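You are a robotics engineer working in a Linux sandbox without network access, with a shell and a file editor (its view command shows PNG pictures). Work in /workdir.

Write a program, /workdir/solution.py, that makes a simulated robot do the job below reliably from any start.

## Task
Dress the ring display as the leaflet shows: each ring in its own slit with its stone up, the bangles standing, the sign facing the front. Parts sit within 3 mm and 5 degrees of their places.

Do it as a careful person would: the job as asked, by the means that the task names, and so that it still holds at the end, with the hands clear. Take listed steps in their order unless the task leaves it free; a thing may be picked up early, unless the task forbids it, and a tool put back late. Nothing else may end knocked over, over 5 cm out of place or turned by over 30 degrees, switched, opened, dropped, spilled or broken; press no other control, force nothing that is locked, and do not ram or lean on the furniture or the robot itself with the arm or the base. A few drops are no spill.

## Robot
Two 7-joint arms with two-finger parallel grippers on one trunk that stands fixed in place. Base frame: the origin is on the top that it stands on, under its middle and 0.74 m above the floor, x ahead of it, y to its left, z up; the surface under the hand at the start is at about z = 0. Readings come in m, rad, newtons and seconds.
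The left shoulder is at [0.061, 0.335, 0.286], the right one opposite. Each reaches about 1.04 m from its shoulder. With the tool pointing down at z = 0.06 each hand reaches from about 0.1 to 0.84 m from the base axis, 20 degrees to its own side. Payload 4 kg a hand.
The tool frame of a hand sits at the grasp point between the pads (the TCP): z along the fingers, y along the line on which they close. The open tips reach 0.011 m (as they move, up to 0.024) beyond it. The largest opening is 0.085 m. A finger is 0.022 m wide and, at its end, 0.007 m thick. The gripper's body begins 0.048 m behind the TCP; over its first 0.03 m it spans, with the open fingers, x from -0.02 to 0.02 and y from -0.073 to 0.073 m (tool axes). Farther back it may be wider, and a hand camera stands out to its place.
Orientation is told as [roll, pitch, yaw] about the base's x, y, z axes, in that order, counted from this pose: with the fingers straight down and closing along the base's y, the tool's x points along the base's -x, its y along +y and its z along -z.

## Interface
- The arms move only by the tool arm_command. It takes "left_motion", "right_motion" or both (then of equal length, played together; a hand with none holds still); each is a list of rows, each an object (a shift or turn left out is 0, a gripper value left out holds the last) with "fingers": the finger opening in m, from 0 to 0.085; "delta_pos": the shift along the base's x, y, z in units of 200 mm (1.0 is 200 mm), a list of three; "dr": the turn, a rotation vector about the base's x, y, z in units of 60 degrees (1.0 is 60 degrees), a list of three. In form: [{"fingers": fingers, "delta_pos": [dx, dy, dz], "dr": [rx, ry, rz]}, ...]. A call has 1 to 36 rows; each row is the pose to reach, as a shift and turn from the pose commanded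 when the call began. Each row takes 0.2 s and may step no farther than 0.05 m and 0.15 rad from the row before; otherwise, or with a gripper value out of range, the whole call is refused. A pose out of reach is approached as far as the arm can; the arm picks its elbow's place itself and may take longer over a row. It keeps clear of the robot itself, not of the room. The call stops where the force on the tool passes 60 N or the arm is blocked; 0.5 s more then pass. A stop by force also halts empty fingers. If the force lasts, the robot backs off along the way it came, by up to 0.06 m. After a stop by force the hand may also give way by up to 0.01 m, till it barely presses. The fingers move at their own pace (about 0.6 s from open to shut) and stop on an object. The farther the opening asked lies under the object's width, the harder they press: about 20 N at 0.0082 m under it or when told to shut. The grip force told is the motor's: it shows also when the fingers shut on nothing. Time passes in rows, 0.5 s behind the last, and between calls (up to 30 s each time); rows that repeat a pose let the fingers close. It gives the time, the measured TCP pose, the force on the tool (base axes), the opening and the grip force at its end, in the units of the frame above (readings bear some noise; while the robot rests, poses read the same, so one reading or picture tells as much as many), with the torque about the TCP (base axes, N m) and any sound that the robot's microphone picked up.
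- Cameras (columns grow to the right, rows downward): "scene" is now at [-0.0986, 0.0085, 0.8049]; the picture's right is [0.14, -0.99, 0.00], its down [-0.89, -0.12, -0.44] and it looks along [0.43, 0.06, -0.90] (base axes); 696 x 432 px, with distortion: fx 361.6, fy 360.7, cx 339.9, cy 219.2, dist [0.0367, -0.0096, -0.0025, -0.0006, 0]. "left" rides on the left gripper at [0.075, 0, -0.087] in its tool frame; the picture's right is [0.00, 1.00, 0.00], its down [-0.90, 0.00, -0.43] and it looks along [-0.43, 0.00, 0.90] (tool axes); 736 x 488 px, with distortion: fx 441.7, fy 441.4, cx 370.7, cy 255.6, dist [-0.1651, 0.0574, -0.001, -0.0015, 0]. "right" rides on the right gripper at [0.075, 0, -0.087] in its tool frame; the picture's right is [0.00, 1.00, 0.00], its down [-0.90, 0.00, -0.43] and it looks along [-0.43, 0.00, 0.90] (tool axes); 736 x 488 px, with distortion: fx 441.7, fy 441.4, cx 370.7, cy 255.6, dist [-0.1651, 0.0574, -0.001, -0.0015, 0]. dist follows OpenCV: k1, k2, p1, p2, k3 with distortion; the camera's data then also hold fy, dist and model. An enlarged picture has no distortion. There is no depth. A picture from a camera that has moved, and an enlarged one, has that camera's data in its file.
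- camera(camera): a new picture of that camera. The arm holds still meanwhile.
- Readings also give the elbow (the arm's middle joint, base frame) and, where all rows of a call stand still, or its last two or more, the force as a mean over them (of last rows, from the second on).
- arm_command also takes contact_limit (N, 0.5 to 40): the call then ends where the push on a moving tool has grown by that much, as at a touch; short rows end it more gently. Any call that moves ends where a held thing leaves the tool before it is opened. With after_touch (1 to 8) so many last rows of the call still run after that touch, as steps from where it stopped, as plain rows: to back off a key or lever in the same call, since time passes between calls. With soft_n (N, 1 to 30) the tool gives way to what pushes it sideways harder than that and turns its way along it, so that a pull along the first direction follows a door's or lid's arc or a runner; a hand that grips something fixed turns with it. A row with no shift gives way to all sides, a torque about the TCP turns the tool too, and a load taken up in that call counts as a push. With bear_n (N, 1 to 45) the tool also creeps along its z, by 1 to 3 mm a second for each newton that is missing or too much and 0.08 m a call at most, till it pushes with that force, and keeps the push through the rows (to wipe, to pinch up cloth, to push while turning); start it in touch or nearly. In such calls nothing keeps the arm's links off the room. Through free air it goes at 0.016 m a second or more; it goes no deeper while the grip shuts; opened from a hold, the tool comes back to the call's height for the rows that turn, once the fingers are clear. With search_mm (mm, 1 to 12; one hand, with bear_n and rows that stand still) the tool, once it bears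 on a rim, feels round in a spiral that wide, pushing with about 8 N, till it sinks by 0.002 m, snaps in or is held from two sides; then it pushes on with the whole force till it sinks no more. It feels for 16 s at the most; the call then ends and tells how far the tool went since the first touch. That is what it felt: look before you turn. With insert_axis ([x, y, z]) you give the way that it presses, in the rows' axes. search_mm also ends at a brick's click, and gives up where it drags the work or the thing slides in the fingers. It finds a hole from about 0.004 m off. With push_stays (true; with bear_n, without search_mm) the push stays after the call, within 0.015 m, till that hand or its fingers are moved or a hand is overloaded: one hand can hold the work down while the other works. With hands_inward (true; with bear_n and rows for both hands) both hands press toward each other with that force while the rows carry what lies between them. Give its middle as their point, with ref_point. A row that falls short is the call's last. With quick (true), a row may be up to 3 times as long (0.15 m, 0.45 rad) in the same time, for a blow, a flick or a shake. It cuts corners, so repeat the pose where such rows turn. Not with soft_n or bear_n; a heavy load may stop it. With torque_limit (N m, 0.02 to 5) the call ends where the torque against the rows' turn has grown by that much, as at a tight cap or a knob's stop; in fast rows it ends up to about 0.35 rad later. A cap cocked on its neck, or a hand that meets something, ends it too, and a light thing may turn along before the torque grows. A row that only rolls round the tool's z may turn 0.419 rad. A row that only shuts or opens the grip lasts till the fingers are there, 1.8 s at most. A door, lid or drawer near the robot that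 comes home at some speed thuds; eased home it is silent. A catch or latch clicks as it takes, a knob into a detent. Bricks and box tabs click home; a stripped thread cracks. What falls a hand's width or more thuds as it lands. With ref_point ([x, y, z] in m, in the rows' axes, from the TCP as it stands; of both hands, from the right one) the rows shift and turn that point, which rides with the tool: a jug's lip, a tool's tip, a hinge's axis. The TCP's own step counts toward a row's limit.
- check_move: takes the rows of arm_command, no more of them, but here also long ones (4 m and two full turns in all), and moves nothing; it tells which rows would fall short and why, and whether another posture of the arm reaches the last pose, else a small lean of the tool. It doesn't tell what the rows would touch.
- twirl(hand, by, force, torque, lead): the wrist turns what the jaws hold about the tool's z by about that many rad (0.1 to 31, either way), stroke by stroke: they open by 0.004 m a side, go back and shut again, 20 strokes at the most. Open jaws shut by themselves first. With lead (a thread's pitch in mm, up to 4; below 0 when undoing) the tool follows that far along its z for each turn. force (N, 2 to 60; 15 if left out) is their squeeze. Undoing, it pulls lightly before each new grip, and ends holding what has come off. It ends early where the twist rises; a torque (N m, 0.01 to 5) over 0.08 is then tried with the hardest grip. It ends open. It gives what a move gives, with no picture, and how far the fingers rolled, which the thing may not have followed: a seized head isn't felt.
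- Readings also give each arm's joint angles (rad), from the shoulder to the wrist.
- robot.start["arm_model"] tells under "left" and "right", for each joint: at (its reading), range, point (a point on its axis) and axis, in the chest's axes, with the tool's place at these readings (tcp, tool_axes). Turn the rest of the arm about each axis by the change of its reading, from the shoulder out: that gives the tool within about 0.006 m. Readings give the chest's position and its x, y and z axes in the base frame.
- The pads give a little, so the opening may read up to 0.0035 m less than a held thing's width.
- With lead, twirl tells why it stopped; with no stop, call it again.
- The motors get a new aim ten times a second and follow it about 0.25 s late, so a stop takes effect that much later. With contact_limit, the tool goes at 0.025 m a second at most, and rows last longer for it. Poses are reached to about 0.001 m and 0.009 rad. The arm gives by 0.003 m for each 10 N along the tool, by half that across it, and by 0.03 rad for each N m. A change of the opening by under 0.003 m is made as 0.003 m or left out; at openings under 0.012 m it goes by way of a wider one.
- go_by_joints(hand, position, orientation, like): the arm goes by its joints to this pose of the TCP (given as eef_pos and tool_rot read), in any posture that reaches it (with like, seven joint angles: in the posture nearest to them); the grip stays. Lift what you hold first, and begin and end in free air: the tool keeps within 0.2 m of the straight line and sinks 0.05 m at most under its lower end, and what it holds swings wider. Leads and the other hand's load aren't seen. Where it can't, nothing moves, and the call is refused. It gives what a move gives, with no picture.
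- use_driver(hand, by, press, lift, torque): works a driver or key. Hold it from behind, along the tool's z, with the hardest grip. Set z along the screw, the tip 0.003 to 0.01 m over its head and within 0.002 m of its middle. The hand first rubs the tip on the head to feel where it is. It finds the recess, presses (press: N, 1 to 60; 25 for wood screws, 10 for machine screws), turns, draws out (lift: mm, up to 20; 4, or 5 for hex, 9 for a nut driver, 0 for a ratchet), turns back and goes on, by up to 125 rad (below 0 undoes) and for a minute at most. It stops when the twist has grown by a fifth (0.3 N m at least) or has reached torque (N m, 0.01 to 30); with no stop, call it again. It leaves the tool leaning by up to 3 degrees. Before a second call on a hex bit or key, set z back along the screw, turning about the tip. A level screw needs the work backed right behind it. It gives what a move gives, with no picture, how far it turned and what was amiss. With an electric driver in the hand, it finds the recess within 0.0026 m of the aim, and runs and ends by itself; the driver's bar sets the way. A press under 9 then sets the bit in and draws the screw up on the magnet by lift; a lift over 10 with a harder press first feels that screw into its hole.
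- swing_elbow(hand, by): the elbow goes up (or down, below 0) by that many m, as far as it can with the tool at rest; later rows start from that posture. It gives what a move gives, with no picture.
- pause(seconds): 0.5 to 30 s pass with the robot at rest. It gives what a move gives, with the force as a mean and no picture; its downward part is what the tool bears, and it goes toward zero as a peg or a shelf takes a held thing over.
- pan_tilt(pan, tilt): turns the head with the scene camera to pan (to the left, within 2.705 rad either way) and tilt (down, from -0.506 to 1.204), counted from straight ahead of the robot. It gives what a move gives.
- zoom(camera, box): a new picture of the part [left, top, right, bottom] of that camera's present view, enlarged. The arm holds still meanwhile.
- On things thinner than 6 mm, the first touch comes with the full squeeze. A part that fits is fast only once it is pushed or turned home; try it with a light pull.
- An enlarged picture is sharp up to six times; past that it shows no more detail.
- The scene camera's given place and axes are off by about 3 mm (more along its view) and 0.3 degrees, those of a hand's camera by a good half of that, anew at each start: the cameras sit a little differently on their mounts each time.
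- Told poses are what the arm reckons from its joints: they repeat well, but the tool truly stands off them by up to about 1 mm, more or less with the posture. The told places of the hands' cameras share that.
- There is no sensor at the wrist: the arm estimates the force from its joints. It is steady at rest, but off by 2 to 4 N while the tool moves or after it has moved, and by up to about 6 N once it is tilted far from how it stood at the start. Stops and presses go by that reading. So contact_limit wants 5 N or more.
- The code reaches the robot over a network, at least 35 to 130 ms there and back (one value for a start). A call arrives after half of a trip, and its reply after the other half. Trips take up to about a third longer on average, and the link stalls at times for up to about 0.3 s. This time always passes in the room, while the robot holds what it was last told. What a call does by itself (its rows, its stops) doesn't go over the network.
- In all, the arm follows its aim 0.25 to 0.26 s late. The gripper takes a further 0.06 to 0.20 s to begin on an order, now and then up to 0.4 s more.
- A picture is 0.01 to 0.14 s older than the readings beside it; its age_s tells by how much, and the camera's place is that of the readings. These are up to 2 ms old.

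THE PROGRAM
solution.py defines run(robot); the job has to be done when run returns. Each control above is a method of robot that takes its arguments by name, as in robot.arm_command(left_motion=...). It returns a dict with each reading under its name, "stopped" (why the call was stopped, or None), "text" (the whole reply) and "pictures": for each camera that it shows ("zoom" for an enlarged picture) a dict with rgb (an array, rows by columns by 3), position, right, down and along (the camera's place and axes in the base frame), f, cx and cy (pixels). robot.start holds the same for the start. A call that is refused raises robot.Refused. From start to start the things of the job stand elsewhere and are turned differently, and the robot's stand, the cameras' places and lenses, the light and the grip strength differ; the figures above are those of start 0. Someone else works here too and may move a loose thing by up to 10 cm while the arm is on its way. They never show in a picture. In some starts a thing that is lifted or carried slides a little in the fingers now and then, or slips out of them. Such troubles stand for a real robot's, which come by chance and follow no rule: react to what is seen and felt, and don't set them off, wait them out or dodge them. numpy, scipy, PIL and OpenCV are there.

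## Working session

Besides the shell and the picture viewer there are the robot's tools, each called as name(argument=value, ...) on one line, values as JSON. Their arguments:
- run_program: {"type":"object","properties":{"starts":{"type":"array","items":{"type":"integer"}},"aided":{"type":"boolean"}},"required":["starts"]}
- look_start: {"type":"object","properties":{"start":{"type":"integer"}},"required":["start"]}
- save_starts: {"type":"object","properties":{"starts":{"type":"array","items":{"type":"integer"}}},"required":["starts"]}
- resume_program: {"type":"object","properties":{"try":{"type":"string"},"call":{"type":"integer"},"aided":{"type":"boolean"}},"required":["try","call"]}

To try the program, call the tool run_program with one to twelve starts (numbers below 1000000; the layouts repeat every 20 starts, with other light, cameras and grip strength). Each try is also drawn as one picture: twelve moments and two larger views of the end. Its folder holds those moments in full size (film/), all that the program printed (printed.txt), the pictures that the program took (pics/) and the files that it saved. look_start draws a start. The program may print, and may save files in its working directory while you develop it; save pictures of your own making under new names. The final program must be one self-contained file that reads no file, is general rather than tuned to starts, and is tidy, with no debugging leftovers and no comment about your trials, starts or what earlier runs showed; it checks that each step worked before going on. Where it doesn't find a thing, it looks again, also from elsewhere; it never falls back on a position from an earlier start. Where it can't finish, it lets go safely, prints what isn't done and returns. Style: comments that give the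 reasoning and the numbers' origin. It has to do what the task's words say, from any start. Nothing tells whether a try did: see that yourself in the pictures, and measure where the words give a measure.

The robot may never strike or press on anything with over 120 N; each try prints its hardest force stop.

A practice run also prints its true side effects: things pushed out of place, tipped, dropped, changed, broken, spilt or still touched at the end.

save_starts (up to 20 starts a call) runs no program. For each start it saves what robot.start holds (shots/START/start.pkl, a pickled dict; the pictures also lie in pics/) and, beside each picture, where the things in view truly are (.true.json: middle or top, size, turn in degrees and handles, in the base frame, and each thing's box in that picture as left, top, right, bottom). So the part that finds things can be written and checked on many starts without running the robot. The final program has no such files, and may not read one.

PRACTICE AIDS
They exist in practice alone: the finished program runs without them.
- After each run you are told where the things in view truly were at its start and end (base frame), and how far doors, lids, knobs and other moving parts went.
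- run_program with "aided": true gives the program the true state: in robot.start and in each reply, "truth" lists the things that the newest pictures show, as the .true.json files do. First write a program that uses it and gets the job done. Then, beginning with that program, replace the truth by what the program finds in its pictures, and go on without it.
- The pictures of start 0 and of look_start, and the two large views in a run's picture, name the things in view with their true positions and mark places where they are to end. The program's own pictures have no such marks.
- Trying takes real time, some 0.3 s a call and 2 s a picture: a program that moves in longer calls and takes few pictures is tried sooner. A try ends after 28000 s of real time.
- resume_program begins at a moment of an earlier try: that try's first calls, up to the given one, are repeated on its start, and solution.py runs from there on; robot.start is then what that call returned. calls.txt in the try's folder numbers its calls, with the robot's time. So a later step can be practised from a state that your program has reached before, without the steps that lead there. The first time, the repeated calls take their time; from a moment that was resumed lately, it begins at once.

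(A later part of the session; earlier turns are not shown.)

```bash
cd /workdir; cat src/30_vision.py src/40_gripper.py
```

```text
# ---------------------------------------------------------------- vision

BLURS = (12, 8, 5, 3, 1.8, 1)   # px; a fit goes from coarse to fine
CLUTTER = 0.3                   # the edge support that a wrong pose gets by chance
BORDER = np.array([40, 20])     # px; straightening a barrel-shaped picture pushes its rim outward
TINT = 0.25                     # the right colour counts about as much as a clear outline


class View:
    """A picture as an ideal pinhole camera at a known pose would have taken it."""

    def __init__(self, rgb, usable, camera, focal, centre):
        self.rgb, self.usable, self.camera, self.focal = rgb, usable, camera, focal
        self.centre = np.array(centre, float)
        self.white = None   # the colour that the deck's top has for this camera
        self.fields = {}

    @classmethod
    def of(cls, picture, camera=None):
        if camera is None:
            camera = told_camera(picture)
        rgb, focal = picture["rgb"], picture["f"]
        centre = np.array([picture["cx"], picture["cy"]])
        usable = np.full(rgb.shape[:2], 255, np.uint8)
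        if "dist" in picture:
            lens = np.array([[focal, 0, centre[0]], [0, picture["fy"], centre[1]], [0, 0, 1]])
            centre = centre + BORDER
            ideal = np.array([[focal, 0, centre[0]], [0, focal, centre[1]], [0, 0, 1]])
            maps = cv2.initUndistortRectifyMap(lens, np.array(picture["dist"], float), None, ideal,
                                               tuple(rgb.shape[1::-1] + 2 * BORDER), cv2.CV_32FC1)
            rgb = cv2.remap(rgb, *maps, cv2.INTER_CUBIC, borderMode=cv2.BORDER_REPLICATE)
            usable = cv2.remap(usable, *maps, cv2.INTER_NEAREST)
        return cls(rgb, cv2.erode(usable, np.ones((5, 5)), borderValue=0), camera, focal, centre)

    @property
    def eye(self):
        return self.camera[:3, 3]

    @property
    def lens(self):
        return np.array([[self.focal, 0, self.centre[0]], [0, self.focal, self.centre[1]], [0, 0, 1]])

    def pixels(self, local):
        """Where points in the camera's own frame show."""
        return local[..., :2] / np.maximum(local[..., 2:], 1) * self.focal + self.centre

    def project(self, points):
        return self.pixels(apply(inv(self.camera), points))

    def rays(self, pixels):
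        flat = (pixels - self.centre) / self.focal
        return np.concatenate([flat, np.ones_like(flat[..., :1])], -1) @ self.camera[:3, :3].T

    def at_height(self, pixels, z):
        rays = self.rays(pixels)
        return self.eye + rays * (z - self.eye[2])[..., None] / np.minimum(rays[..., 2:], -0.05)

    def shows(self, pixels):
        return lookup(self.usable, pixels, cv2.INTER_NEAREST) > 0

    def blank(self, points, margin=3):
        """Leave out the part of the picture that a convex body covers."""
        local = apply(inv(self.camera), points)
        if local[:, 2].min() > 5:
            hull = cv2.convexHull(np.clip(self.pixels(local), -9999, 9999).astype(np.int32))
            cv2.fillConvexPoly(self.usable, hull, 0)
            cv2.polylines(self.usable, [hull], True, 0, 2 * margin)

    @cached_property
    def edgels(self):
        """Edge points, found to a part of a pixel, with their doubled direction."""
        # Logarithms make an edge in the hand's shadow count like one in the light.
        image = cv2.GaussianBlur(np.log(self.rgb.astype(np.float32) + 20), (0, 0), 0.9)
        gx, gy = (cv2.Scharr(image, -1, dx, 1 - dx, scale=1 / 32) for dx in (1, 0))
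        tensor = cv2.GaussianBlur(np.dstack([(gx * gx - gy * gy).sum(2), 2 * (gx * gy).sum(2)]), (0, 0), 0.6)
        strength = np.sqrt(cv2.magnitude(tensor[..., 0].copy(), tensor[..., 1].copy()))
        grain = max(2.5 * np.median(strength), 0.006)
        rows, columns = np.nonzero((strength > 0.6 * grain) & (self.usable > 0))
        doubled, here = unit(tensor[rows, columns]), strength[rows, columns]
        heading = np.arctan2(doubled[:, 1], doubled[:, 0]) / 2
        across = np.stack([np.cos(heading), np.sin(heading)], 1)
        where = np.stack([columns, rows], 1)
        before, after = lookup(strength, where - across), lookup(strength, where + across)
        ridge = (here > before) & (here >= after)
        offset = 0.5 * (before - after)[ridge] / (before - 2 * here + after)[ridge]
        # The soft rim of a shadow does not stand out from the slope beside it.
        beside = np.minimum(lookup(strength, where - 3 * across), lookup(strength, where + 3 * across))
        weight = 1 / (1 + (grain / np.maximum(here - beside, 1e-4)[ridge]) ** 3)
        return where[ridge] + across[ridge] * offset[:, None], doubled[ridge] * weight[:, None]

    def keeping(self, which):
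        rest = View(self.rgb, self.usable.copy(), self.camera, self.focal, self.centre)
        rest.edgels, rest.white = [values[which] for values in self.edgels], self.white
        return rest

    def edges(self, blur):
        """The edgels blurred so that a clear line peaks at 1, as a map of doubled directions."""
        if blur not in self.fields:
            self.fields[blur] = spread_edgels(*self.edgels, self.usable.shape, blur)
        return self.fields[blur]


def overhead(views, area, z, grain):
    """One view, looking straight down with `grain` mm a pixel, of the area (x0, y0, x1, y1)
    at height z, put together from views that were all taken from the same place."""
    eye = views[0].eye
    width, height = int((area[3] - area[1]) / grain), int((area[2] - area[0]) / grain)
    camera = pose(eye)
    camera[:3, :3] = np.column_stack([-Y, -X, -Z])
    whole = View(None, None, camera, (eye[2] - z) / grain, (np.array(area[:1:-1]) - eye[1::-1]) / grain)
    total, weights = np.zeros((height, width, 3), np.float32), np.zeros((height, width, 1), np.float32)
    for view in views:
        warp = view.lens @ view.camera[:3, :3].T @ camera[:3, :3] @ inv(whole.lens)
        # Each fades out toward its rim, so that unlike exposures leave no seam.
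        fade = cv2.distanceTransform(view.usable, cv2.DIST_L2, 3).clip(0, 40) ** 2
        rgb, fade = (cv2.warpPerspective(image, warp, (width, height), flags=how | cv2.WARP_INVERSE_MAP)
                     for image, how in ((view.rgb, cv2.INTER_CUBIC), (fade, cv2.INTER_LINEAR)))
        total += rgb * fade[..., None]
        weights += fade[..., None]
    whole.rgb = (total / np.maximum(weights, 1e-3)).round().astype(np.uint8)
    whole.white = views[0].white
    whole.usable = cv2.erode((weights[..., 0] > 4).astype(np.uint8), np.ones((5, 5)), borderValue=0)
    return whole


def told_camera(picture):
    camera = pose(np.array(picture["position"]) * 1000)
    axes = np.column_stack([picture[axis] for axis in ("right", "down", "along")])
    camera[:3, :3] = Rotation.from_matrix(axes).as_matrix()
    return camera


def lookup(image, pixels, how=cv2.INTER_LINEAR):
    """The image's values at an array of (column, row) positions, 0 outside."""
    flat = np.clip(pixels, -9, 30000).astype(np.float32).reshape(-1, 2)
    count = len(flat)
    grid = np.resize(flat, (count // 1024 + 1, 1024, 2))    # OpenCV limits a map's width
    values = cv2.remap(image, grid, None, how)
    return values.reshape((-1,) + image.shape[2:])[:count].reshape(pixels.shape[:-1] + image.shape[2:])


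def spread_edgels(where, doubled, shape, blur):
    height, width = shape
    image = np.zeros((height * width, 2), np.float32)
    where = np.clip(where, 0, (width - 1.01, height - 1.01))
    whole, part = where.astype(int), where % 1
    for step in itertools.product((0, 1), repeat=2):
        share = np.where(step, part, 1 - part).prod(1)
        np.add.at(image, (whole + step) @ (1, width), (doubled * share[:, None]).astype(np.float32))
    image = cv2.GaussianBlur(image.reshape(height, width, 2), (0, 0), blur) * np.float32(2.6 * blur)
    return image / np.maximum(norm(image, axis=2, keepdims=True) / np.float32(1.3), 1)


def agreement(edges, normals):
    """How well edge map values back up lines with these normals; 0 from 30 degrees off."""
    nx, ny = normals[..., 0], normals[..., 1]
    along = edges[..., 0] * (nx * nx - ny * ny) + edges[..., 1] * 2 * nx * ny
    return np.maximum(2 * along - np.hypot(edges[..., 0], edges[..., 1]), 0)


class Sighting:
    """A shape's edges as one view would show them, at each of a stack of poses."""

    def __init__(self, view, shape, poses, others=()):
        self.view, self.shape = view, shape
        eyes = apply(inv(poses), view.eye[None])
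        points, planes = shape.outline(eyes)
        # An edge that only just peeps out would borrow the support of the edge before it.
        aside = 0.09 * norm(eyes, axis=-1, keepdims=True) * planes
        self.behind = shape.hides(points, eyes + aside, own=True) | shape.hides(points, eyes - aside, own=True)
        world = apply(poses, points)
        for other in others:
            into = inv(other.pose)
            self.behind |= other.shape.hides(apply(into, world), apply(into, view.eye[None]))
        self.seen = ~self.behind & view.shows(view.project(world))

    def drawn(self, poses):
        """Each edge point's pixel, its normal in the picture, and how many px it moves along
        that normal with a shift and turn of the shape in its own frame."""
        view = self.view
        to_camera = inv(view.camera) @ poses
        points, planes = self.shape.outline(apply(inv(poses), view.eye[None]))
        local = apply(to_camera, points)
        normals = (planes @ np.swapaxes(to_camera[:, :3, :3], 1, 2))[..., :2]
        length = norm(normals, axis=-1, keepdims=True) + 1e-9
        slopes = np.concatenate([planes, np.cross(points, planes)], -1)
        slopes *= view.focal / (np.maximum(local[..., 2:], 1) * length)
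        return view.pixels(local), normals / length, slopes

    def measure(self, poses, blur):
        """Each edge point's support, the way to the edge near it in px, and its slopes."""
        pixels, normals, slopes = self.drawn(poses)
        probes = pixels + np.array([-blur, 0, blur])[:, None, None, None] * normals
        before, here, after = agreement(lookup(self.view.edges(blur), probes), normals)
        # For a blurred line the probes' centroid lies at 0.55 of the way to it.
        way = blur * (after - before) / (before + here + after + 0.05) / 0.55
        return np.minimum(here, 1) * self.seen, way, slopes


@dataclass
class Fit:
    pose: np.ndarray
    quality: float      # mean support of the edges that should show, 0 to 1
    coverage: float     # the share of the shape's edges that should show, summed over views
    evenness: float     # 1 if the support is spread all round; 0 if it is that of some straight edge or corner
    score: float


def evenness(sighting, at, support, seen):
    if not support.any():
        return 0
    pixels, normals = (values[0] @ (1, 1j) for values in sighting.drawn(at[None])[:2])
    # Support along one line gives 1 for the first; that along two sides of a square, 0.6 for the second.
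    one_way = abs(np.average(normals ** 2, weights=support))
    one_side = abs(np.average(pixels, weights=support) - pixels[seen].mean()) / (pixels[seen].std() + 1e-6)
    return np.clip(min(1 - one_way, 0.65 - one_side) / 0.3, 0, 1)


def fit(shape, views, guesses, shift, turn, others=(), tries=24, axes=np.eye(3), pivot=np.zeros(3)):
    """The pose of a shape that best explains the views.

    shift and turn tell how far off a guess may be at its pivot, along and about the axes.
    Many tries start about the guesses and slide down ever less blurred edge maps. Blur
    merges neighbouring edges, so at each step the worse tries start anew near the better.
    """
    guesses = np.reshape(guesses, (-1, 4, 4))
    slack = np.concatenate([np.broadcast_to(shift, 3), np.broadcast_to(turn, 3)])
    scale = max(view.focal / norm(view.eye - guesses[0, :3, 3]) for view in views)
    reach = scale * max(slack[:3].max(), slack[3:].max() * shape.radius / 2)
    blurs = [blur for blur in BLURS if blur <= max(0.7 * reach, 3)]
    random = np.random.default_rng(0)
    poses = origins = guesses

    def strain():
        turns = rotvec(poses @ inv(origins))
        return np.hstack([((poses - origins) @ (*pivot, 1))[:, :3] @ axes, turns @ axes]) / slack

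    for blur in blurs:
        which = np.arange(max(tries, len(poses))) % len(poses)
        jitter = random.normal(size=(len(which), 6)) * slack * min(0.9, 2.5 * blur / reach)
        jitter[:len(poses)] = 0
        poses = nudged(poses[which] @ pose(pivot), jitter[:, :3] @ axes.T, jitter[:, 3:] @ axes.T) @ pose(-pivot)
        origins = origins[which]
        sightings = [Sighting(view, shape, poses, others) for view in views]
        # Neighbouring points err together: a view is worth some 40 separate ones.
        worth = 40 / len(shape.points) / (0.4 * blur) ** 2
        for _ in range(4):
            prior = np.zeros((len(poses), 6, 6))
            prior[:, :3, :3] = prior[:, 3:, 3:] = axes.T @ poses[:, :3, :3]
            prior[:, :3, 3:] = prior[:, :3, :3] @ np.cross(np.eye(3), pivot).T
            prior /= slack[:, None]
            matrix = np.swapaxes(prior, 1, 2) @ prior
            pull = -np.swapaxes(prior, 1, 2) @ strain()[..., None]
            for sighting in sightings:
                support, way, slopes = sighting.measure(poses, blur)
                weighted = np.swapaxes(slopes * (worth * support)[..., None], 1, 2)
                matrix, pull = matrix + weighted @ slopes, pull + weighted @ way[..., None]
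            step = np.linalg.solve(matrix, pull)[..., 0]
            poses = poses @ pose(step[:, :3], step[:, 3:])
        supports = [sighting.measure(poses, blur)[0] for sighting in sightings]
        backed = sum(support.mean(1) for support in supports)
        shown = sum(sighting.seen.mean(1) for sighting in sightings)
        scores = backed - CLUTTER * shown - 0.003 * (strain() ** 2).sum(1)
        # Tries that have met count once.
        order = np.argsort(-scores)
        marks = apply(poses[order], corners(shape.bounds))
        met = norm(marks[:, None] - marks, axis=3).max(2) < 0.5 * blur / scale
        order = order[~np.tril(met, -1).any(1)][:len(poses) // 2]
        poses, origins = poses[order], origins[order]
    best = order[0]
    even = max(evenness(sighting, poses[0], support[best], sighting.seen[best])
               for sighting, support in zip(sightings, supports))
    return Fit(poses[0], backed[best] / max(shown[best], 0.05), shown[best], even, scores[best])


def unexplained(view, things):
    """The view without the edgels that these things account for."""
    where, doubled = view.edgels
    tree, keep = KDTree(where), np.ones(len(where), bool)
    for thing in things:
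        sighting = Sighting(view, thing.shape, thing.pose[None])
        pixels, normals, _ = (values[sighting.seen] for values in sighting.drawn(thing.pose[None]))
        pairs = KDTree(pixels).sparse_distance_matrix(tree, 15, output_type="ndarray")
        point, edgel = pairs["i"], pairs["j"]
        keep[edgel[(abs(np.sum((where[edgel] - pixels[point]) * normals[point], 1)) < 2.2)
                   & (agreement(unit(doubled[edgel]), normals[point]) > 0.5)]] = False
    return view.keeping(keep)


def steady(view, earlier):
    """Which edgels of a view an earlier one has in the same place."""
    where, doubled = view.edgels
    return np.sum(lookup(earlier.edges(1), where) * unit(doubled), 1) > 0.12


def likeness(rgb, colour):
    """How like a colour the values are, from 0 to 1. Shade matters less than hue."""
    ratios = np.log((rgb + np.float32(5)) / np.float32(colour + 5))
    shade = ratios.mean(-1, keepdims=True)
    return np.exp(-(((ratios - 0.7 * shade) / 0.2) ** 2).sum(-1))


def match(view, shape, at, colour):
    """How well a shape at that pose has that colour. A glint may cover some of its tinted points."""
    pixels = view.project(apply(at, shape.tinted))
    values = np.sort(likeness(lookup(view.rgb, pixels), view.white * colour) * view.shows(pixels))
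    return values[len(values) // 3:].mean()


def sweep(shape, view, stances, blur, colour=None):
    """Poses of a shape that an overhead view hints at, the likeliest first.

    The shape's edges slide over the view in each stance (a turn and a height). They are
    drawn anew for each tile of the view, since a thing's sides show more toward the rim.
    """
    stride, (height, width) = max(int(0.8 * blur), 2), view.usable.shape
    scale = view.focal / view.eye[2] / stride
    size = int(view.eye[2] / 6 * scale)
    margin = size + int(3 * shape.radius * scale)
    # One map for each of twelve edge directions, an empty one for hidden points, one for colour.
    edges = view.edges(blur)[::stride, ::stride]
    maps = [np.minimum(agreement(edges, np.float32([np.cos(angle), np.sin(angle)])), 1) - np.float32(CLUTTER)
            for angle in np.arange(12) * np.pi / 12]
    maps.append(0 * maps[0])
    if colour is not None:
        maps.append(np.float32(TINT) * likeness(view.rgb[::stride, ::stride], view.white * colour))
    maps = np.pad(maps, ((0, 0), (margin, margin), (margin, margin)), constant_values=-CLUTTER)
    windows = sliding_window_view(maps, (size, size), (1, 2))

    def slid(which, pixels):
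        places = np.clip(np.round(pixels / stride).astype(int) + margin - size // 2, 0,
                         np.array(windows.shape[2:0:-1]) - 1)
        return np.array([windows[one, at[:, 1], at[:, 0]].mean(0) for one, at in zip(which, places)])

    hints = []
    for corner in itertools.product(range(0, width // stride, size), range(0, height // stride, size)):
        poses = stances.copy()
        poses[:, :3, 3] = view.at_height((np.array(corner) + size // 2) * stride, stances[:, 2, 3])
        sighting = Sighting(view, shape, poses)
        pixels, normals, _ = sighting.drawn(poses)
        directions = np.round(np.arctan2(normals[..., 1], normals[..., 0]) * 12 / np.pi).astype(int) % 12
        scores = slid(np.where(sighting.behind, 12, directions), pixels)
        if colour is not None:
            scores += slid([13] * len(poses), view.project(apply(poses, shape.tinted)))
        best = scores.max(0)
        for row, column in np.argwhere((best == cv2.dilate(best, np.ones((9, 9)))) & (best > 0)):
            hint = stances[scores[:, row, column].argmax()].copy()
            hint[:3, 3] = view.at_height((np.array(corner) + (column, row)) * stride, hint[2, 3])
            hints.append((best[row, column], hint))
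    return [hint for _, hint in sorted(hints, key=lambda scored: -scored[0])]


# ---------------------------------------------------------------- gripper

OPEN = 85
DOWN = pose(turn=np.pi * Y)     # fingers down, closing along y, the camera toward the robot

# Tool frame: the body, its flange, the cable plug, the two cameras and the wrist.
HAND_BOXES = np.array([box(20, 42, (-95, -48)), box(36, 36, (-355, -95)), box((-60, -35), 16, (-125, -80)),
                       box((55, 98), 19, (-117, -78)), box((35, 78), 47, (-165, -130))])


def tip(gap):
    """How far the fingertips reach beyond the TCP: they swing on links 57.5 long."""
    return np.sqrt(57.5 ** 2 - (gap / 2 - 5.7) ** 2) - 33


def mirrored(boxes):
    return np.array(list(boxes) + [np.sort(a_box * (1, -1, 1), axis=0) for a_box in boxes])


def finger_boxes(gap):
    """Both fingers: the pad, its backing, and the links, which widen toward the body."""
    y, z = gap / 2, tip(gap)
    return mirrored([box(11, (y, y + 7.4), (z - 38, z)),
                     box(8, (y + 7, y + 13.5), (z - 42, z - 6)),
                     box(14, (y, y + 22), (z - 50, z - 34)),
                     box(15, (y, y + 33), (z - 62, z - 42)),
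                     box(17, (y, y + 45 - gap / 6), (z - 75, z - 54)),
                     box(20, (12, 66 + gap / 12), (-85, -48 - gap / 20))])


def hand_boxes(gap):
    return np.vstack([finger_boxes(gap), HAND_BOXES])


def finger_hulls(gap):
    """Points whose convex hulls cover the fingers. The pads' tips are rounded, radius 4.5."""
    boxes = finger_boxes(gap)
    pads = boxes[:, 1, 2] == tip(gap)
    return [corners(a_box) for a_box in boxes[~pads]] + [
        np.vstack([corners(pad + [(inset, 0, 0), (-inset, 0, -back)]) for inset, back in ((0, 4), (1.2, 1.2), (4, 0))])
        for pad in boxes[pads]]


def finger_outline(gap):
    """The edges of the pads that stand against the background in the hand's own camera."""
    inner, outer, end, edges = gap / 2 - 0.15, gap / 2 + 6.5, tip(gap), []
    for side in (1, -1):
        # The tip's corner is rounded.
        right, left = sorted((side * (inner + 1.3), side * (outer - 1)))
        edges += [line((6.5, right, end - 4.5), (6.5, left, end - 4.5), 0.5, 4.5),
                  line((11, side * outer, end - 12), (11, side * outer, end - 4), 2),
                  line((-10.6, side * inner, end - 30), (-10.6, side * inner, end - 5), 2),
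                  line((-7, side * inner, end), (7, side * inner, end), 1.5)]
    return Shape(edges, finger_boxes(gap), opaque=())
```

```bash
cd /workdir; cat src/50_arm.py src/60_parts.py
```

```text
# ---------------------------------------------------------------- arms

# From the robot's arm model: the two long links, and the wrist's place in the tool frame.
UPPER_ARM, FOREARM, WRIST = 420.8, 314.3, np.array([0, 0, -309.5])
# The elbow's limits keep the wrist between 245 and 735 from the shoulder.
NEAREST, FARTHEST = 255, 718
WRIST_BEND = 2.04
HUB = (330, 0)      # well within the reach of both arms
# The left tool's place and the joint angles, with the elbow straight up; the right arm mirrors
# them. Parked, an arm is out of the way of the other one and of the scene camera.
READY = (380, 220, 280), (0.33, 0.1, 0, 1.83, 0, 1.21, -0.33)
PARKED = (240, 430, 480), (-0.51, -0.22, 0, 1.49, 0, 1.87, 0.51)


class Arm:
    def __init__(self, robot, side):
        self.robot, self.side = robot, side
        self.shoulder = np.array([60., 330 if side == "left" else -330, 286])
        self.bias = np.zeros(3)     # brings this arm's readings into agreement with the stand's pose
        self.parked = False
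        self.white = None           # the deck's colour in this hand's camera, once that is calibrated
        self.load = self.hold = None    # the part in the fingers, and its pose in the tool frame
        self.shut_at = 0            # the opening at which they took it
        self.failed = []            # tool poses that did not work out
        self.read(robot.start)
        self.aim = self.pose        # the commanded pose, from which rows are counted
        self.mount = inv(self.pose) @ told_camera(robot.start["pictures"][side])

    def read(self, reply):
        turn = Rotation.from_euler("xyz", reply[self.side + "_tool_rot"]).as_rotvec()
        self.pose = pose(np.array(reply[self.side + "_eef_pos"]) * 1000 + self.bias, turn) @ DOWN
        self.gap = reply[self.side + "_finger_gap"] * 1000
        self.force = np.array(reply[self.side + "_wrist_force"])
        self.elbow = np.array(reply[self.side + "_elbow"]) * 1000
        self.twist = np.pi - np.sign(self.shoulder[1]) * reply[self.side + "_joint angles"][6]
        if self.load:
            self.load.pose = self.pose @ self.hold

    def shift(self, by):
        """Take the tool to stand elsewhere than its readings say."""
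        self.bias, self.pose, self.aim = self.bias + by, nudged(self.pose, by), nudged(self.aim, by)

    def body(self, tools):
        """The boxes of the hand and its load at each of the tool poses."""
        parts = [placed_boxes(tools @ self.hold, self.load.shape.solids)] if self.load else []
        return np.concatenate([placed_boxes(tools, hand_boxes(self.gap))] + parts, axis=-3)

    def rows(self, poses):
        rows, last = [], np.zeros(3)
        for shift, turn in zip((poses - self.aim)[:, :3, 3], rotvec(poses @ inv(self.aim))):
            # A turn has to count on past half a circle, not jump to the other sense.
            last = min(turn, turn - 2 * np.pi * unit(turn), key=lambda option: norm(option - last))
            rows.append({"delta_pos": (shift / 200).tolist(), "dr": (last / (60 * DEG)).tolist()})
        return rows

    def call(self, control, **arguments):
        reply = control(**arguments)
        self.read(reply)
        return reply["stopped"]

    def command(self, rows, **options):
        return self.call(self.robot.arm_command, **{self.side + "_motion": rows}, **options)

    def station(self, which):
        (x, y, z), _ = which
        return pose((x, y * np.sign(self.shoulder[1]), z), np.pi * Z) @ DOWN

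    def go_by_joints(self, station):
        """On the way to its parking place the upper arm passes the vertical, where a straight
        path may flip the shoulder over. A way by the joints cannot."""
        goal = self.station(station)
        stopped = self.call(self.robot.go_by_joints, hand=self.side, position=(goal[:3, 3] / 1000).tolist(),
                            orientation=[0, 0, np.pi], like=list(station[1]))
        self.aim, self.parked = self.pose, station is PARKED and not stopped
        if stopped:
            raise Trouble(f"the {self.side} arm stopped short: {stopped}")

    def journey(self, poses):
        """Follow a long way. Left to itself, the elbow wanders sideways, and there is a wall."""
        for leg in np.array_split(poses, len(poses) // 15 + 1):
            sideways = unit(np.cross(apply(self.pose, WRIST[None])[0] - self.shoulder, Z))
            if abs((self.elbow - self.shoulder) @ sideways) > 70:
                with suppress(Trouble):
                    self.read(self.robot.swing_elbow(hand=self.side, by=0.3))
            self.follow(leg)

    def follow(self, poses, touch=None):
        """Pass through the poses. Returns whether a touch of that many N ended it early."""
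        options = {"contact_limit": touch} if touch else {}
        while len(poses):
            leg, poses = poses[:36], poses[36:]
            stopped = self.command(self.rows(leg), **options)
            if stopped and "left the tool" in stopped and not self.load:
                # The robot tells of a slip that the shut fingers have shown already.
                self.aim = self.pose
                return self.follow(np.vstack([between(self.aim, leg[0]), leg[1:], poses]), touch)
            touched = bool(stopped) and "as much as was asked" in stopped
            distance, angle = apart(leg[-1], self.pose)
            lost = touched or stopped or distance > (4 if touch else 2.5) or angle > 2 * DEG
            if touched:
                # The commanded pose stays on the line, as far along as the tool got.
                way = between(self.aim, leg[-1], 0.1)
                self.aim = way[apart(way, self.pose)[0].argmin()]
            elif lost:
                self.aim = self.pose
            else:
                # The tool scatters about the commanded pose, so a reading corrects that only in part.
                share, end = 0 if touch else 0.25, leg[-1]
                self.aim = nudged(end, share * (self.pose - end)[:3, 3], share * rotvec(self.pose @ inv(end)))
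            if self.load and (self.gap < self.shut_at / 2 or stopped and "left the tool" in stopped):
                part, self.load = self.load, None
                part.lose()
                raise Trouble(f"the {part.name} slipped out of the fingers")
            if touched:
                return True
            if lost:
                self.failed.append(leg[-1])
                raise Trouble(f"the {self.side} arm stopped short: {stopped or 'out of reach'}")
        return False

    def go(self, goal, step=45, touch=None):
        return self.follow(between(self.aim, goal, step), touch)

    def trim(self, goal, touch):
        """At long reach the arm stops short by more than its usual scatter; make up for that."""
        if apart(goal, self.pose)[0] > 0.8:
            self.aim = nudged(self.aim, (self.pose - self.aim)[:3, 3])
            self.go(goal, 2, touch)

    def fingers(self, *gaps):
        if self.command([{"fingers": float(np.clip(gap, 0, OPEN)) / 1000} for gap in gaps]):
            self.aim = self.pose    # After a stop the arm may have backed off.

    def picture(self):
        # The arm creeps on by some tenths of a mm after a move.
        self.read(self.robot.pause(seconds=0.5))
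        return self.robot.camera(camera=self.side)["pictures"][self.side]

    def view(self, picture, fingers=False):
        view = View.of(picture, self.pose @ self.mount)
        view.white = self.white
        if not fingers:
            for hull in finger_hulls(self.gap):
                view.blank(apply(self.pose, hull), 1)
        return view

    def look(self):
        return self.view(self.picture())

    def calibrate(self, picture):
        """Correct the camera's place on the tool by where the open fingers show. That puts
        its error near zero just where it matters, between the fingertips."""
        found = fit(finger_outline(self.gap), [self.view(picture, True)], self.pose, 2.5, 0.01 * DEG, tries=60)
        if found.quality > 0.55:
            self.mount = inv(found.pose) @ self.pose @ self.mount
        return found.quality > 0.55

    def posture(self, tools):
        """For tool poses, with the elbow up: the room left to the reach's limits in mm, and
        the last joint's angle, which cannot pass through 0."""
        out = tools[:, :3, :3] @ WRIST + tools[:, :3, 3] - self.shoulder
        span = norm(out, axis=1, keepdims=True)
        ahead = (span ** 2 + UPPER_ARM ** 2 - FOREARM ** 2) / (2 * span)
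        up = unit(Z - unit(out) * unit(out)[:, 2:])
        elbow = ahead * unit(out) + np.sqrt(np.maximum(UPPER_ARM ** 2 - ahead ** 2, 0)) * up
        hinge = np.cross(out - elbow, tools[:, :3, 2])
        bend = angle_between(out - elbow, tools[:, :3, 2])
        room = np.min([span[:, 0] - NEAREST, FARTHEST - span[:, 0], 200 * (WRIST_BEND - bend)], 0)
        twist = np.arctan2(-np.sum(hinge * tools[:, :3, 0], 1), np.sum(hinge * tools[:, :3, 1], 1))
        return room, twist % (2 * np.pi)

    def effort(self, tools):
        """What speaks against tool poses: nearness to the arm's limits, and earlier failures.
        The arm moves its elbow as it likes, which shifts the last joint by up to 0.35 rad."""
        room, twist = self.posture(tools)
        ease = np.minimum(room, 100 * (np.pi - abs(twist - np.pi) - 0.35))
        cost = np.where(ease > 0, np.maximum(50 - ease, 0) / 8 + 0.3 * abs(twist - np.pi), np.inf)
        for failure in self.failed:
            distance, angle = apart(failure, tools)
            cost += 5 * np.exp(-(distance / 50) ** 2 - (angle / (25 * DEG)) ** 2)
        return cost

    def pulled_into_reach(self, tools):
        """A path's poses, shifted level so that the wrist is neither too near nor too far."""
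        out = tools[:, :3, :3] @ WRIST + tools[:, :3, 3] - self.shoulder
        radius, span = norm(out[:, :2], axis=1), norm(out, axis=1)
        near, far = (np.sqrt(np.maximum(limit ** 2 - out[:, 2] ** 2, 0))
                     for limit in (min(NEAREST, *span[[0, -1]]), max(FARTHEST, *span[[0, -1]])))
        # Close over the shoulder the first joint would have to whip round.
        wanted = np.clip(radius, np.maximum(near, min(215, *radius[[0, -1]])), far)
        return nudged(tools, out * (1, 1, 0) * (wanted / radius - 1)[:, None])

    def path(self, stops, goal):
        """Poses through the stops (x, y, z and the share of the turn made by then), turning
        to the goal the way round that the last joint allows."""
        leans = [swing(-Z, end[:3, 2]) for end in (self.aim, goal)]
        yaws = [rotvec(pose(turn=-lean) @ end @ DOWN)[2] for lean, end in zip(leans, (self.aim, goal))]

        def poses_for(yaw):
            angle = abs(yaw) + norm(leans[1] - leans[0])
            legs = [np.linspace(a, b, int(max(norm(b[:3] - a[:3]) / 14, angle * (b - a)[3] / 0.06)) + 1, False)
                    for a, b in zip(stops, stops[1:])]
            places, share = np.split(np.vstack(legs + [stops[-1]]), [3], axis=1)
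            return self.pulled_into_reach(pose(places, leans[0] + share * (leans[1] - leans[0]))
                                          @ pose(turn=Z * (yaws[0] + share * yaw)) @ DOWN)

        short = (yaws[1] - yaws[0] + np.pi) % (2 * np.pi) - np.pi
        twist = np.unwrap(self.posture(poses_for(short))[1])
        twist += 2 * np.pi * round((self.twist - twist[0]) / (2 * np.pi))
        return poses_for(short - 2 * np.pi * np.floor(twist[-1] / (2 * np.pi)))[1:]

    def route(self, goal, obstacles):
        """The lowest way to the goal that keeps the hand and its load clear of the obstacles:
        straight, else over them, else by way of the hub, where there is room to turn."""
        ends = np.array([self.aim, goal])
        clear_ends = clearance(self.body(ends), obstacles, 13)
        start, end = ends[:, :3, 3]
        for lift, detour in sorted(itertools.product((0, 15, 30, 50, 75, 110, 160, 230), (False, True)),
                                   key=lambda way: way[0] + 70 * way[1]):
            first, last = np.maximum((start[2], end[2]), min(start[2], end[2]) + lift)
            middle = [(*HUB, first, 0), (*HUB, last, 1)] if detour else []
            poses = self.path(np.array([(*start, 0), (*start[:2], first, 0), *middle,
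                                        (*end[:2], last, 1), (*end, 1)]), goal)
            # The hand may start and end close to things, but must gain room as it leaves them.
            from_ends = norm(poses[:, None, :2, 3] - ends[:, :2, 3], axis=2)
            wanted = np.minimum((clear_ends - 1 + 0.1 * from_ends).min(1), 12)
            if (clearance(self.body(poses), obstacles, 13) >= wanted).all():
                poses = thinned(self.aim, poses)
                if self.reaches(poses):
                    return poses
        return None

    def reaches(self, poses):
        """Whether the robot itself expects to get through the poses."""
        picked = poses[np.linspace(0, len(poses) - 1, min(len(poses), 36)).round().astype(int)]
        reply = self.robot.check_move(**{self.side + "_motion": self.rows(picked)})
        return "fall short" not in reply["text"]


def thinned(start, poses):
    """As few of the poses as the limits of a row allow. The arm cuts corners, so these come twice."""
    kept, skipped = [start], []
    for one, following in zip(poses, poses[1:]):
        skipped.append(one[:3, 3])
        distance, angle = apart(kept[-1], following)
        heading = unit((following - kept[-1])[:3, 3])
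        aside = norm(np.cross(np.array(skipped) - kept[-1][:3, 3], heading), axis=1).max()
        if distance > 45 or angle > 0.13 or aside > 2:
            corner = angle_between((one - kept[-1])[:3, 3], (following - one)[:3, 3]) > 45 * DEG
            kept.extend(list(between(kept[-1], one)) + [one] * int(corner))
            skipped = []
    return np.array(kept[1:] + list(between(kept[-1], poses[-1])))


# ---------------------------------------------------------------- parts and their places

@dataclass(eq=False)
class Grip:
    tool: np.ndarray        # the tool's pose in the part's frame, with the fingers shut on it
    width: float
    cost: float = 0
    sole: np.ndarray = None     # for a part that lies flat: where the fingertips meet the ground, in the tool frame

    @property
    def flat(self):
        return self.sole is not None

    def turned(self, turn, about=np.zeros(3), cost=0):
        return replace(self, tool=pose(about, turn) @ pose(-about) @ self.tool, cost=self.cost + cost)


def pinches(point, closing, down, width, depth, cost=0, leans=(0,)):
    """Grips at a point, with the camera on either side. The fingers reach `depth` past the
    point; where they lean about the closing line, their leading corner does."""
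    grips = []
    for lean, side in itertools.product(np.array(leans) * DEG, (1, -1)):
        tool = pose(point)
        tool[:3, :3] = np.column_stack([side * np.cross(closing, down), side * closing, down])
        inset = (depth - 11 * abs(np.sin(lean))) / np.cos(lean)
        grips.append(Grip(tool @ pose(turn=lean * Y) @ pose((inset - tip(width)) * Z), width, cost))
    return grips


def flat_pinches(point, closing, down, width, cost=0, aside=0):
    """Grips with the fingertips on the ground, their middles `aside` of the point. Where the hand
    leans, they stand on a rounded corner, and only that is low enough to take the part."""
    soles = {lean: pose((-7.5 * np.sign(lean), 0, tip(width) - 3.5), -lean * DEG * Y) @ pose(3.5 * Z)
             for lean in (0, -15, 15, -30, 30)}
    return [Grip(grip.tool @ soles[0] @ inv(sole), width, cost + abs(lean) / 5, sole)
            for lean, sole in soles.items() for grip in pinches(point + aside * (not lean), closing, down, width, 0)]


def all_round(grips, count):
    """The grips repeated about the part's x."""
    return [grip.turned(angle * X) for angle in np.linspace(0, 2 * np.pi, count, endpoint=False) for grip in grips]


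def stances(turns, count, height, span=2 * np.pi):
    """Each of the turns at `count` headings."""
    headings = pose(height * Z, np.linspace(0, span, count, endpoint=False)[:, None] * Z)
    return (headings[:, None] @ pose(turn=turns).reshape(-1, 4, 4)).reshape(-1, 4, 4)


@dataclass(eq=False)
class Kind:
    shape: Shape
    grips: list
    stances: np.ndarray     # how it may be found lying about
    rests: np.ndarray       # how it lies at rest, on ground at z = 0
    least: float            # the least quality of a true fit
    play: tuple = (0.8, 0.8, 0.15, 0.15, 0.15, 1)     # mm and degrees by which it varies in its seat
    sways: np.ndarray = field(default_factory=lambda: np.eye(4)[None])      # how it may have tipped in its seat
    twists: np.ndarray = field(default_factory=lambda: np.eye(4)[None])     # how it may snap round in the fingers
    tilt: float = 3.6       # degrees of tilt that pass at the first try
    askew: float = 0.7      # degrees by which it may lean against the faces of the fingers
    blur: float = 5         # px for the search: about a tenth of its size
    homes: list = field(default_factory=list)       # its slots in the holders, on the stand
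    sunk: float = 0         # how deep it stands in these
    turns: np.ndarray = field(default_factory=lambda: pose(turn=[0 * Z, np.pi * Z]))    # that leave it alike


LEANS = (-36, -24, -12, 0, 12, 24, 36)


def box_kind(shape, least, grips):
    """Such parts lie level, or tilted across the board's edge."""
    half = -shape.bounds[0, 2]
    grips = grips + [grip.turned(np.pi * Z) for grip in grips if grip.cost]
    return Kind(shape, grips, stances(np.array([-13, 0, 13])[:, None] * DEG * X, 30, half + 7, np.pi),
                stances(0 * Z, 4, half, np.pi), least)


def ring_kind(shape, head, width, tips):
    """A ring goes into its slit held by the head; the fingertips must end above the band's
    shoulders. Held near the camera's side of the fingers, it shows most of its band."""
    def on_head(closing, pivot, leans, cost):
        return [replace(grip, tool=grip.tool @ pose(aside * X)).turned(
                    lean * DEG * closing, pivot * Z, cost + abs(aside + 5) / 4 + abs(lean) / 12)
                for grip in pinches(tips * Z, closing, -Z, width, 0) for lean in leans for aside in (-5, 0, 7)]

    # Across the band's plane the fingers cannot meet the shoulders, however far they lean.
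    heads = on_head(Y, tips, LEANS, 0) + on_head(X, head, range(-84, 85, 12), 5)
    # The head is round, so in a tight corner the fingers may also take it askew.
    grips = [grip.turned((roll * DEG, 0, yaw * DEG), head * Z, abs(roll) / 2 + abs(yaw) / 3)
             for grip in heads for roll in (0, -10, 10, -20, 20) for yaw in (0, -25, 25)]
    # A lying ring rests on its head and the far side of its band. It is taken across the band, which
    # leaves the head free for the other hand; else end to end or by the head, to lay it in the open.
    slope = (width / 2 - 1.8) / (head + 10.3)
    lying = pose((1.55 + 10.3 * slope) * Z, (np.pi / 2 - slope) * Y)
    ahead, _, up = lying[:3, :3]
    flats = [grip.turned(angle * DEG * up, middle, abs(angle) / 15)
             for middle, offset, closing, span, cost, angles in (
                 (0 * Z, -5 * ahead, Y, 20.6, 0, (0, -20, 20, -40, 40)),
                 *[(3.2 * ahead, aside * Y, ahead, 27, 3 + abs(aside) / 4, (0, -15, 15)) for aside in (-6, 0, 6)],
                 (head * Z, 7 * ahead, Y, width, 4, (0, -25, 25)))
             for grip in flat_pinches(middle, closing, -up, span, cost, offset) for angle in angles]
    grips += flats + [grip.turned(np.pi * Z) for grip in flats]
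    tilts = np.array([80, 55, 30])[:, None] * DEG * Y
    # The head has facets, and a grip on their corners may snap to the next pair of faces.
    twists = pose(head * Z, np.array([0 * Z, X, -X, Z, -Z]) * 21 * DEG) @ pose(-head * Z)
    return Kind(shape, grips, np.vstack([stances(tilts, 24, 13), stances(0 * Z, 8, 25, np.pi)]),
                stances(0 * Z, 8, 0) @ lying, 0.22, (0.3, 0.3, 0.25, 8, 2, 1.5),
                sways=pose(turn=np.outer((0, -22, 22, -46, 46, -70, 70), DEG * X)), twists=twists, askew=4, blur=1.8,
                homes=[holder + (x, 0, 1.5) for holder in RING_HOLDERS for x in HOLDER_SLITS], sunk=9)


FRAMES = box_kind(FRAME, 0.42,
                  [grip for x in (0, 15, 30) for grip in pinches((x, 0, 9.1), Y, -Z, 44.7, 10, x / 12, LEANS)]
                  + [grip for x in (0, 25) for grip in pinches((x, 21.3, 9.1), Y, -Z, 2.1, 10, 6 + x / 12, LEANS)]
                  + pinches((47.85, 0, 9.1), X, -Z, 2.1, 10, 7, LEANS[1:-1]))
PADS = box_kind(PAD, 0.52, [grip for x in (0, 15, 30) for grip in pinches((x, 0, 9), Y, -Z, 39, 7, x / 10, LEANS)])
BLOCKS = box_kind(BLOCK, 0.5,
                  [grip for x in (0, 12, 22) for grip in pinches((x, 0, 13), Y, -Z, 58, 14, x / 8, LEANS)]
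                  + [grip for y in (0, 15) for grip in pinches((0, y, 13), X, -Z, 70, 14, 1 + y / 8, LEANS)])
RINGS = ring_kind(RING, 13.3, 12.4, 10.1)
# A pearl is squeezed out unless the fingertips reach 3 past its middle; the shoulders are at 9.
PEARL_RINGS = ring_kind(PEARL_RING, 13.9, 10, 9.7)
BANGLES = Kind(BANGLE,
               all_round(pinches(30.7 * Z, X, -Z, 6, 14), 24)
               + all_round([grip for down in (X, -X) for grip in flat_pinches(-4 * Z, Y, down, 61.4)
                            + flat_pinches(-29.7 * Z, Z, down, 2, 3)], 12),
               np.vstack([stances(np.pi / 2 * Y, 1, 10), stances([72 * DEG * Y, 55 * DEG * Y, 0 * Y], 12, 22)]),
               stances(np.pi / 2 * Y, 1, 3), 0.35, (0.4, 0.4, 0.3, 1, 2, 1.5), blur=3,
               homes=[BANGLE_HOLDER + (x, 0, 20.3) for x in HOLDER_SLOTS], sunk=13,
               turns=(pose(turn=[0 * Z, np.pi * Z])[:, None]
                      @ pose(turn=np.arange(0, 360, 12)[:, None] * DEG * X)).reshape(-1, 4, 4))
FACE_UP_OR_DOWN = [np.pi / 2 * Y, -np.pi / 2 * Y]
SIGNS = Kind(SIGN,
             [grip for y in (-15, 0, 15) for grip in pinches((0, y, 37.5), X, -Z, 3, 18, abs(y) / 8, LEANS[1:-1])]
             + [grip for down in (X, -X) for grip in flat_pinches(-5 * Z, Y, down, 70)
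                + flat_pinches(0 * Z, Z, down, 75, 3)],
             np.vstack([stances(FACE_UP_OR_DOWN + [72 * DEG * Y, -72 * DEG * Y], 36, 12), stances(0 * Z, 36, 46)]),
             stances(FACE_UP_OR_DOWN, 8, 1.5),
             0.42, (0.8, 0.6, 0.2, 0.2, 1.5, 0.5),
             # It stands free up to 2.3 degrees. Once it leans on its slot, it creeps on to 6.
             sways=pose(-32 * Z, np.outer((0, -4.5, 4.5), DEG * Y)) @ pose(32 * Z), tilt=2.2, askew=0.4, blur=3,
             homes=[SIGN_HOLDER + (0, 0, 22.5)], sunk=10, turns=np.eye(4)[None])

# Red, green and blue of the stones and the other parts, as shares of those of the deck's top.
COLOURS = {"orange": (0.93, 0.59, 0.33), "red": (0.84, 0.35, 0.39), "pink": (0.91, 0.53, 0.78),
           "pearl": (1.11, 1.2, 1.44), "black": (0.38, 0.33, 0.36), "purple": (0.63, 0.4, 0.99),
           "green": (0.39, 0.72, 0.5), "blue": (0.38, 0.44, 0.96),
           "gold": (0.87, 0.79, 0.66), "silver": (0.83, 0.82, 0.86), "sign": (0.9, 0.85, 0.96),
           "frame": (0.78, 0.82, 0.92), "pad": (0.79, 0.81, 0.89), "block": (0.97, 0.9, 1.01)}


@dataclass(eq=False)
class Thing:
    name: str
    shape: Shape
    pose: np.ndarray = None     # None while it is not known

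    def solids(self):
        return placed_boxes(self.pose, self.shape.solids)


@dataclass(eq=False)
class Place:
    host: Thing
    offset: np.ndarray          # the part's pose in the host's frame
    depth: float = 0            # how far it goes in below the rim
    drop: float = 0             # how far above its seat the fingers have to let it go
    cost: float = 0

    @property
    def pose(self):
        return self.host.pose @ self.offset


class Part(Thing):
    def __init__(self, name, kind, place):
        super().__init__(name, kind.shape)
        self.kind, self.place = kind, place
        self.colour, self.sort = COLOURS[name.split()[0]], name.split()[-1]
        self.done = False       # whether a hand's camera has seen it sit in its place
        self.tries = 0          # how often it has been taken up, or has given trouble
        self.daring = 0         # mm of the room round the hand that are given up, for want of any better grip
        self.last = None        # where it was before it was lost
        self.missed = []        # where a hand's camera has looked for it in vain

    def match(self, view, at):
        return match(view, self.shape, at, self.colour)

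    def plausible(self, found, view):
        """Whether a fit is of this part rather than of clutter. Without its colour, it takes a clearer outline."""
        least = self.kind.least * (1 if self.match(view, found.pose) > 0.25 else 1.35)
        return found.quality > least and found.coverage > 0.15 and found.evenness > 0.5

    def lose(self):
        if self.pose is not None:
            self.last, self.pose, self.done = self.pose, None, False

    def alike(self, at):
        """That one of the poses which look the same as `at` that is nearest to its own."""
        poses = at @ self.kind.turns
        nearest = poses[apart(poses, self.pose)[1].argmin()]
        if self.kind is BANGLES:
            nearest = nearest @ pose(turn=rotvec(inv(nearest) @ self.pose) * X)
        return nearest

    def seated(self, seat):
        """The poses in which it may stand in a seat."""
        return (seat if self.pose is None else self.alike(seat)) @ self.kind.sways

    def settle(self, at):
        """Take up a measured pose. The part is done if that is within the task's 3 mm and 5 degrees
        of its place, less the cameras' error. A ring rests rolled by up to 4.3 degrees, so tilt has
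        little margin."""
        self.pose, self.done = at, False
        if self.place.host.pose is not None:
            seat = self.alike(self.place.pose)
            shift, turn = (at - seat)[:3, 3], rotvec(at @ inv(seat))
            self.done = (norm(shift) < 2.6 and abs(shift[2]) < 1.5 and abs(turn[2]) < 3 * DEG
                         and norm(turn[:2]) < min(self.kind.tilt + 0.2 * self.tries, 4.8) * DEG)
            if self.done and not self.kind.homes:
                # A host lies level in its place. Whichever way round it went in, its slots count from the front.
                self.pose = nudged(self.place.pose, shift * (1, 1, 0), turn * Z)


def leaflet_steps(stand):
    """The parts with their places, in the leaflet's order. Its rows run from front to back."""
    frames = [Part("frame", FRAMES, Place(stand, pose((*recess.mean(0)[:2], 4.5)), 5)) for recess in FRAME_RECESSES]
    pads = [Part("pad", PADS, Place(frame, pose(3.5 * Z), 14.6, 4.5)) for frame in frames]
    rows = ("orange", "red", "pink", "pearl"), ("black", "purple", "green", "blue")
    rings = [Part(stone + " ring", PEARL_RINGS if stone == "pearl" else RINGS, Place(pad, pose((x, 0, 10)), 9.3, 0.8))
             for pad, row in zip(pads, rows) for stone, x in zip(row, SLITS)]
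    block = Part("block", BLOCKS, Place(stand, pose((*BLOCK_RECESS.mean(0)[:2], 8)), 5))
    bangles = [Part(metal + " bangle", BANGLES, Place(block, pose((x, 0, 31.3)), 12.4))
               for metal, x in zip(("gold", "silver"), BANGLE_SLOTS)]
    sign = Part("sign", SIGNS, Place(stand, pose(SOCKET + 38.5 * Z), 10))
    return frames + pads + rings + [block] + bangles + [sign]
```

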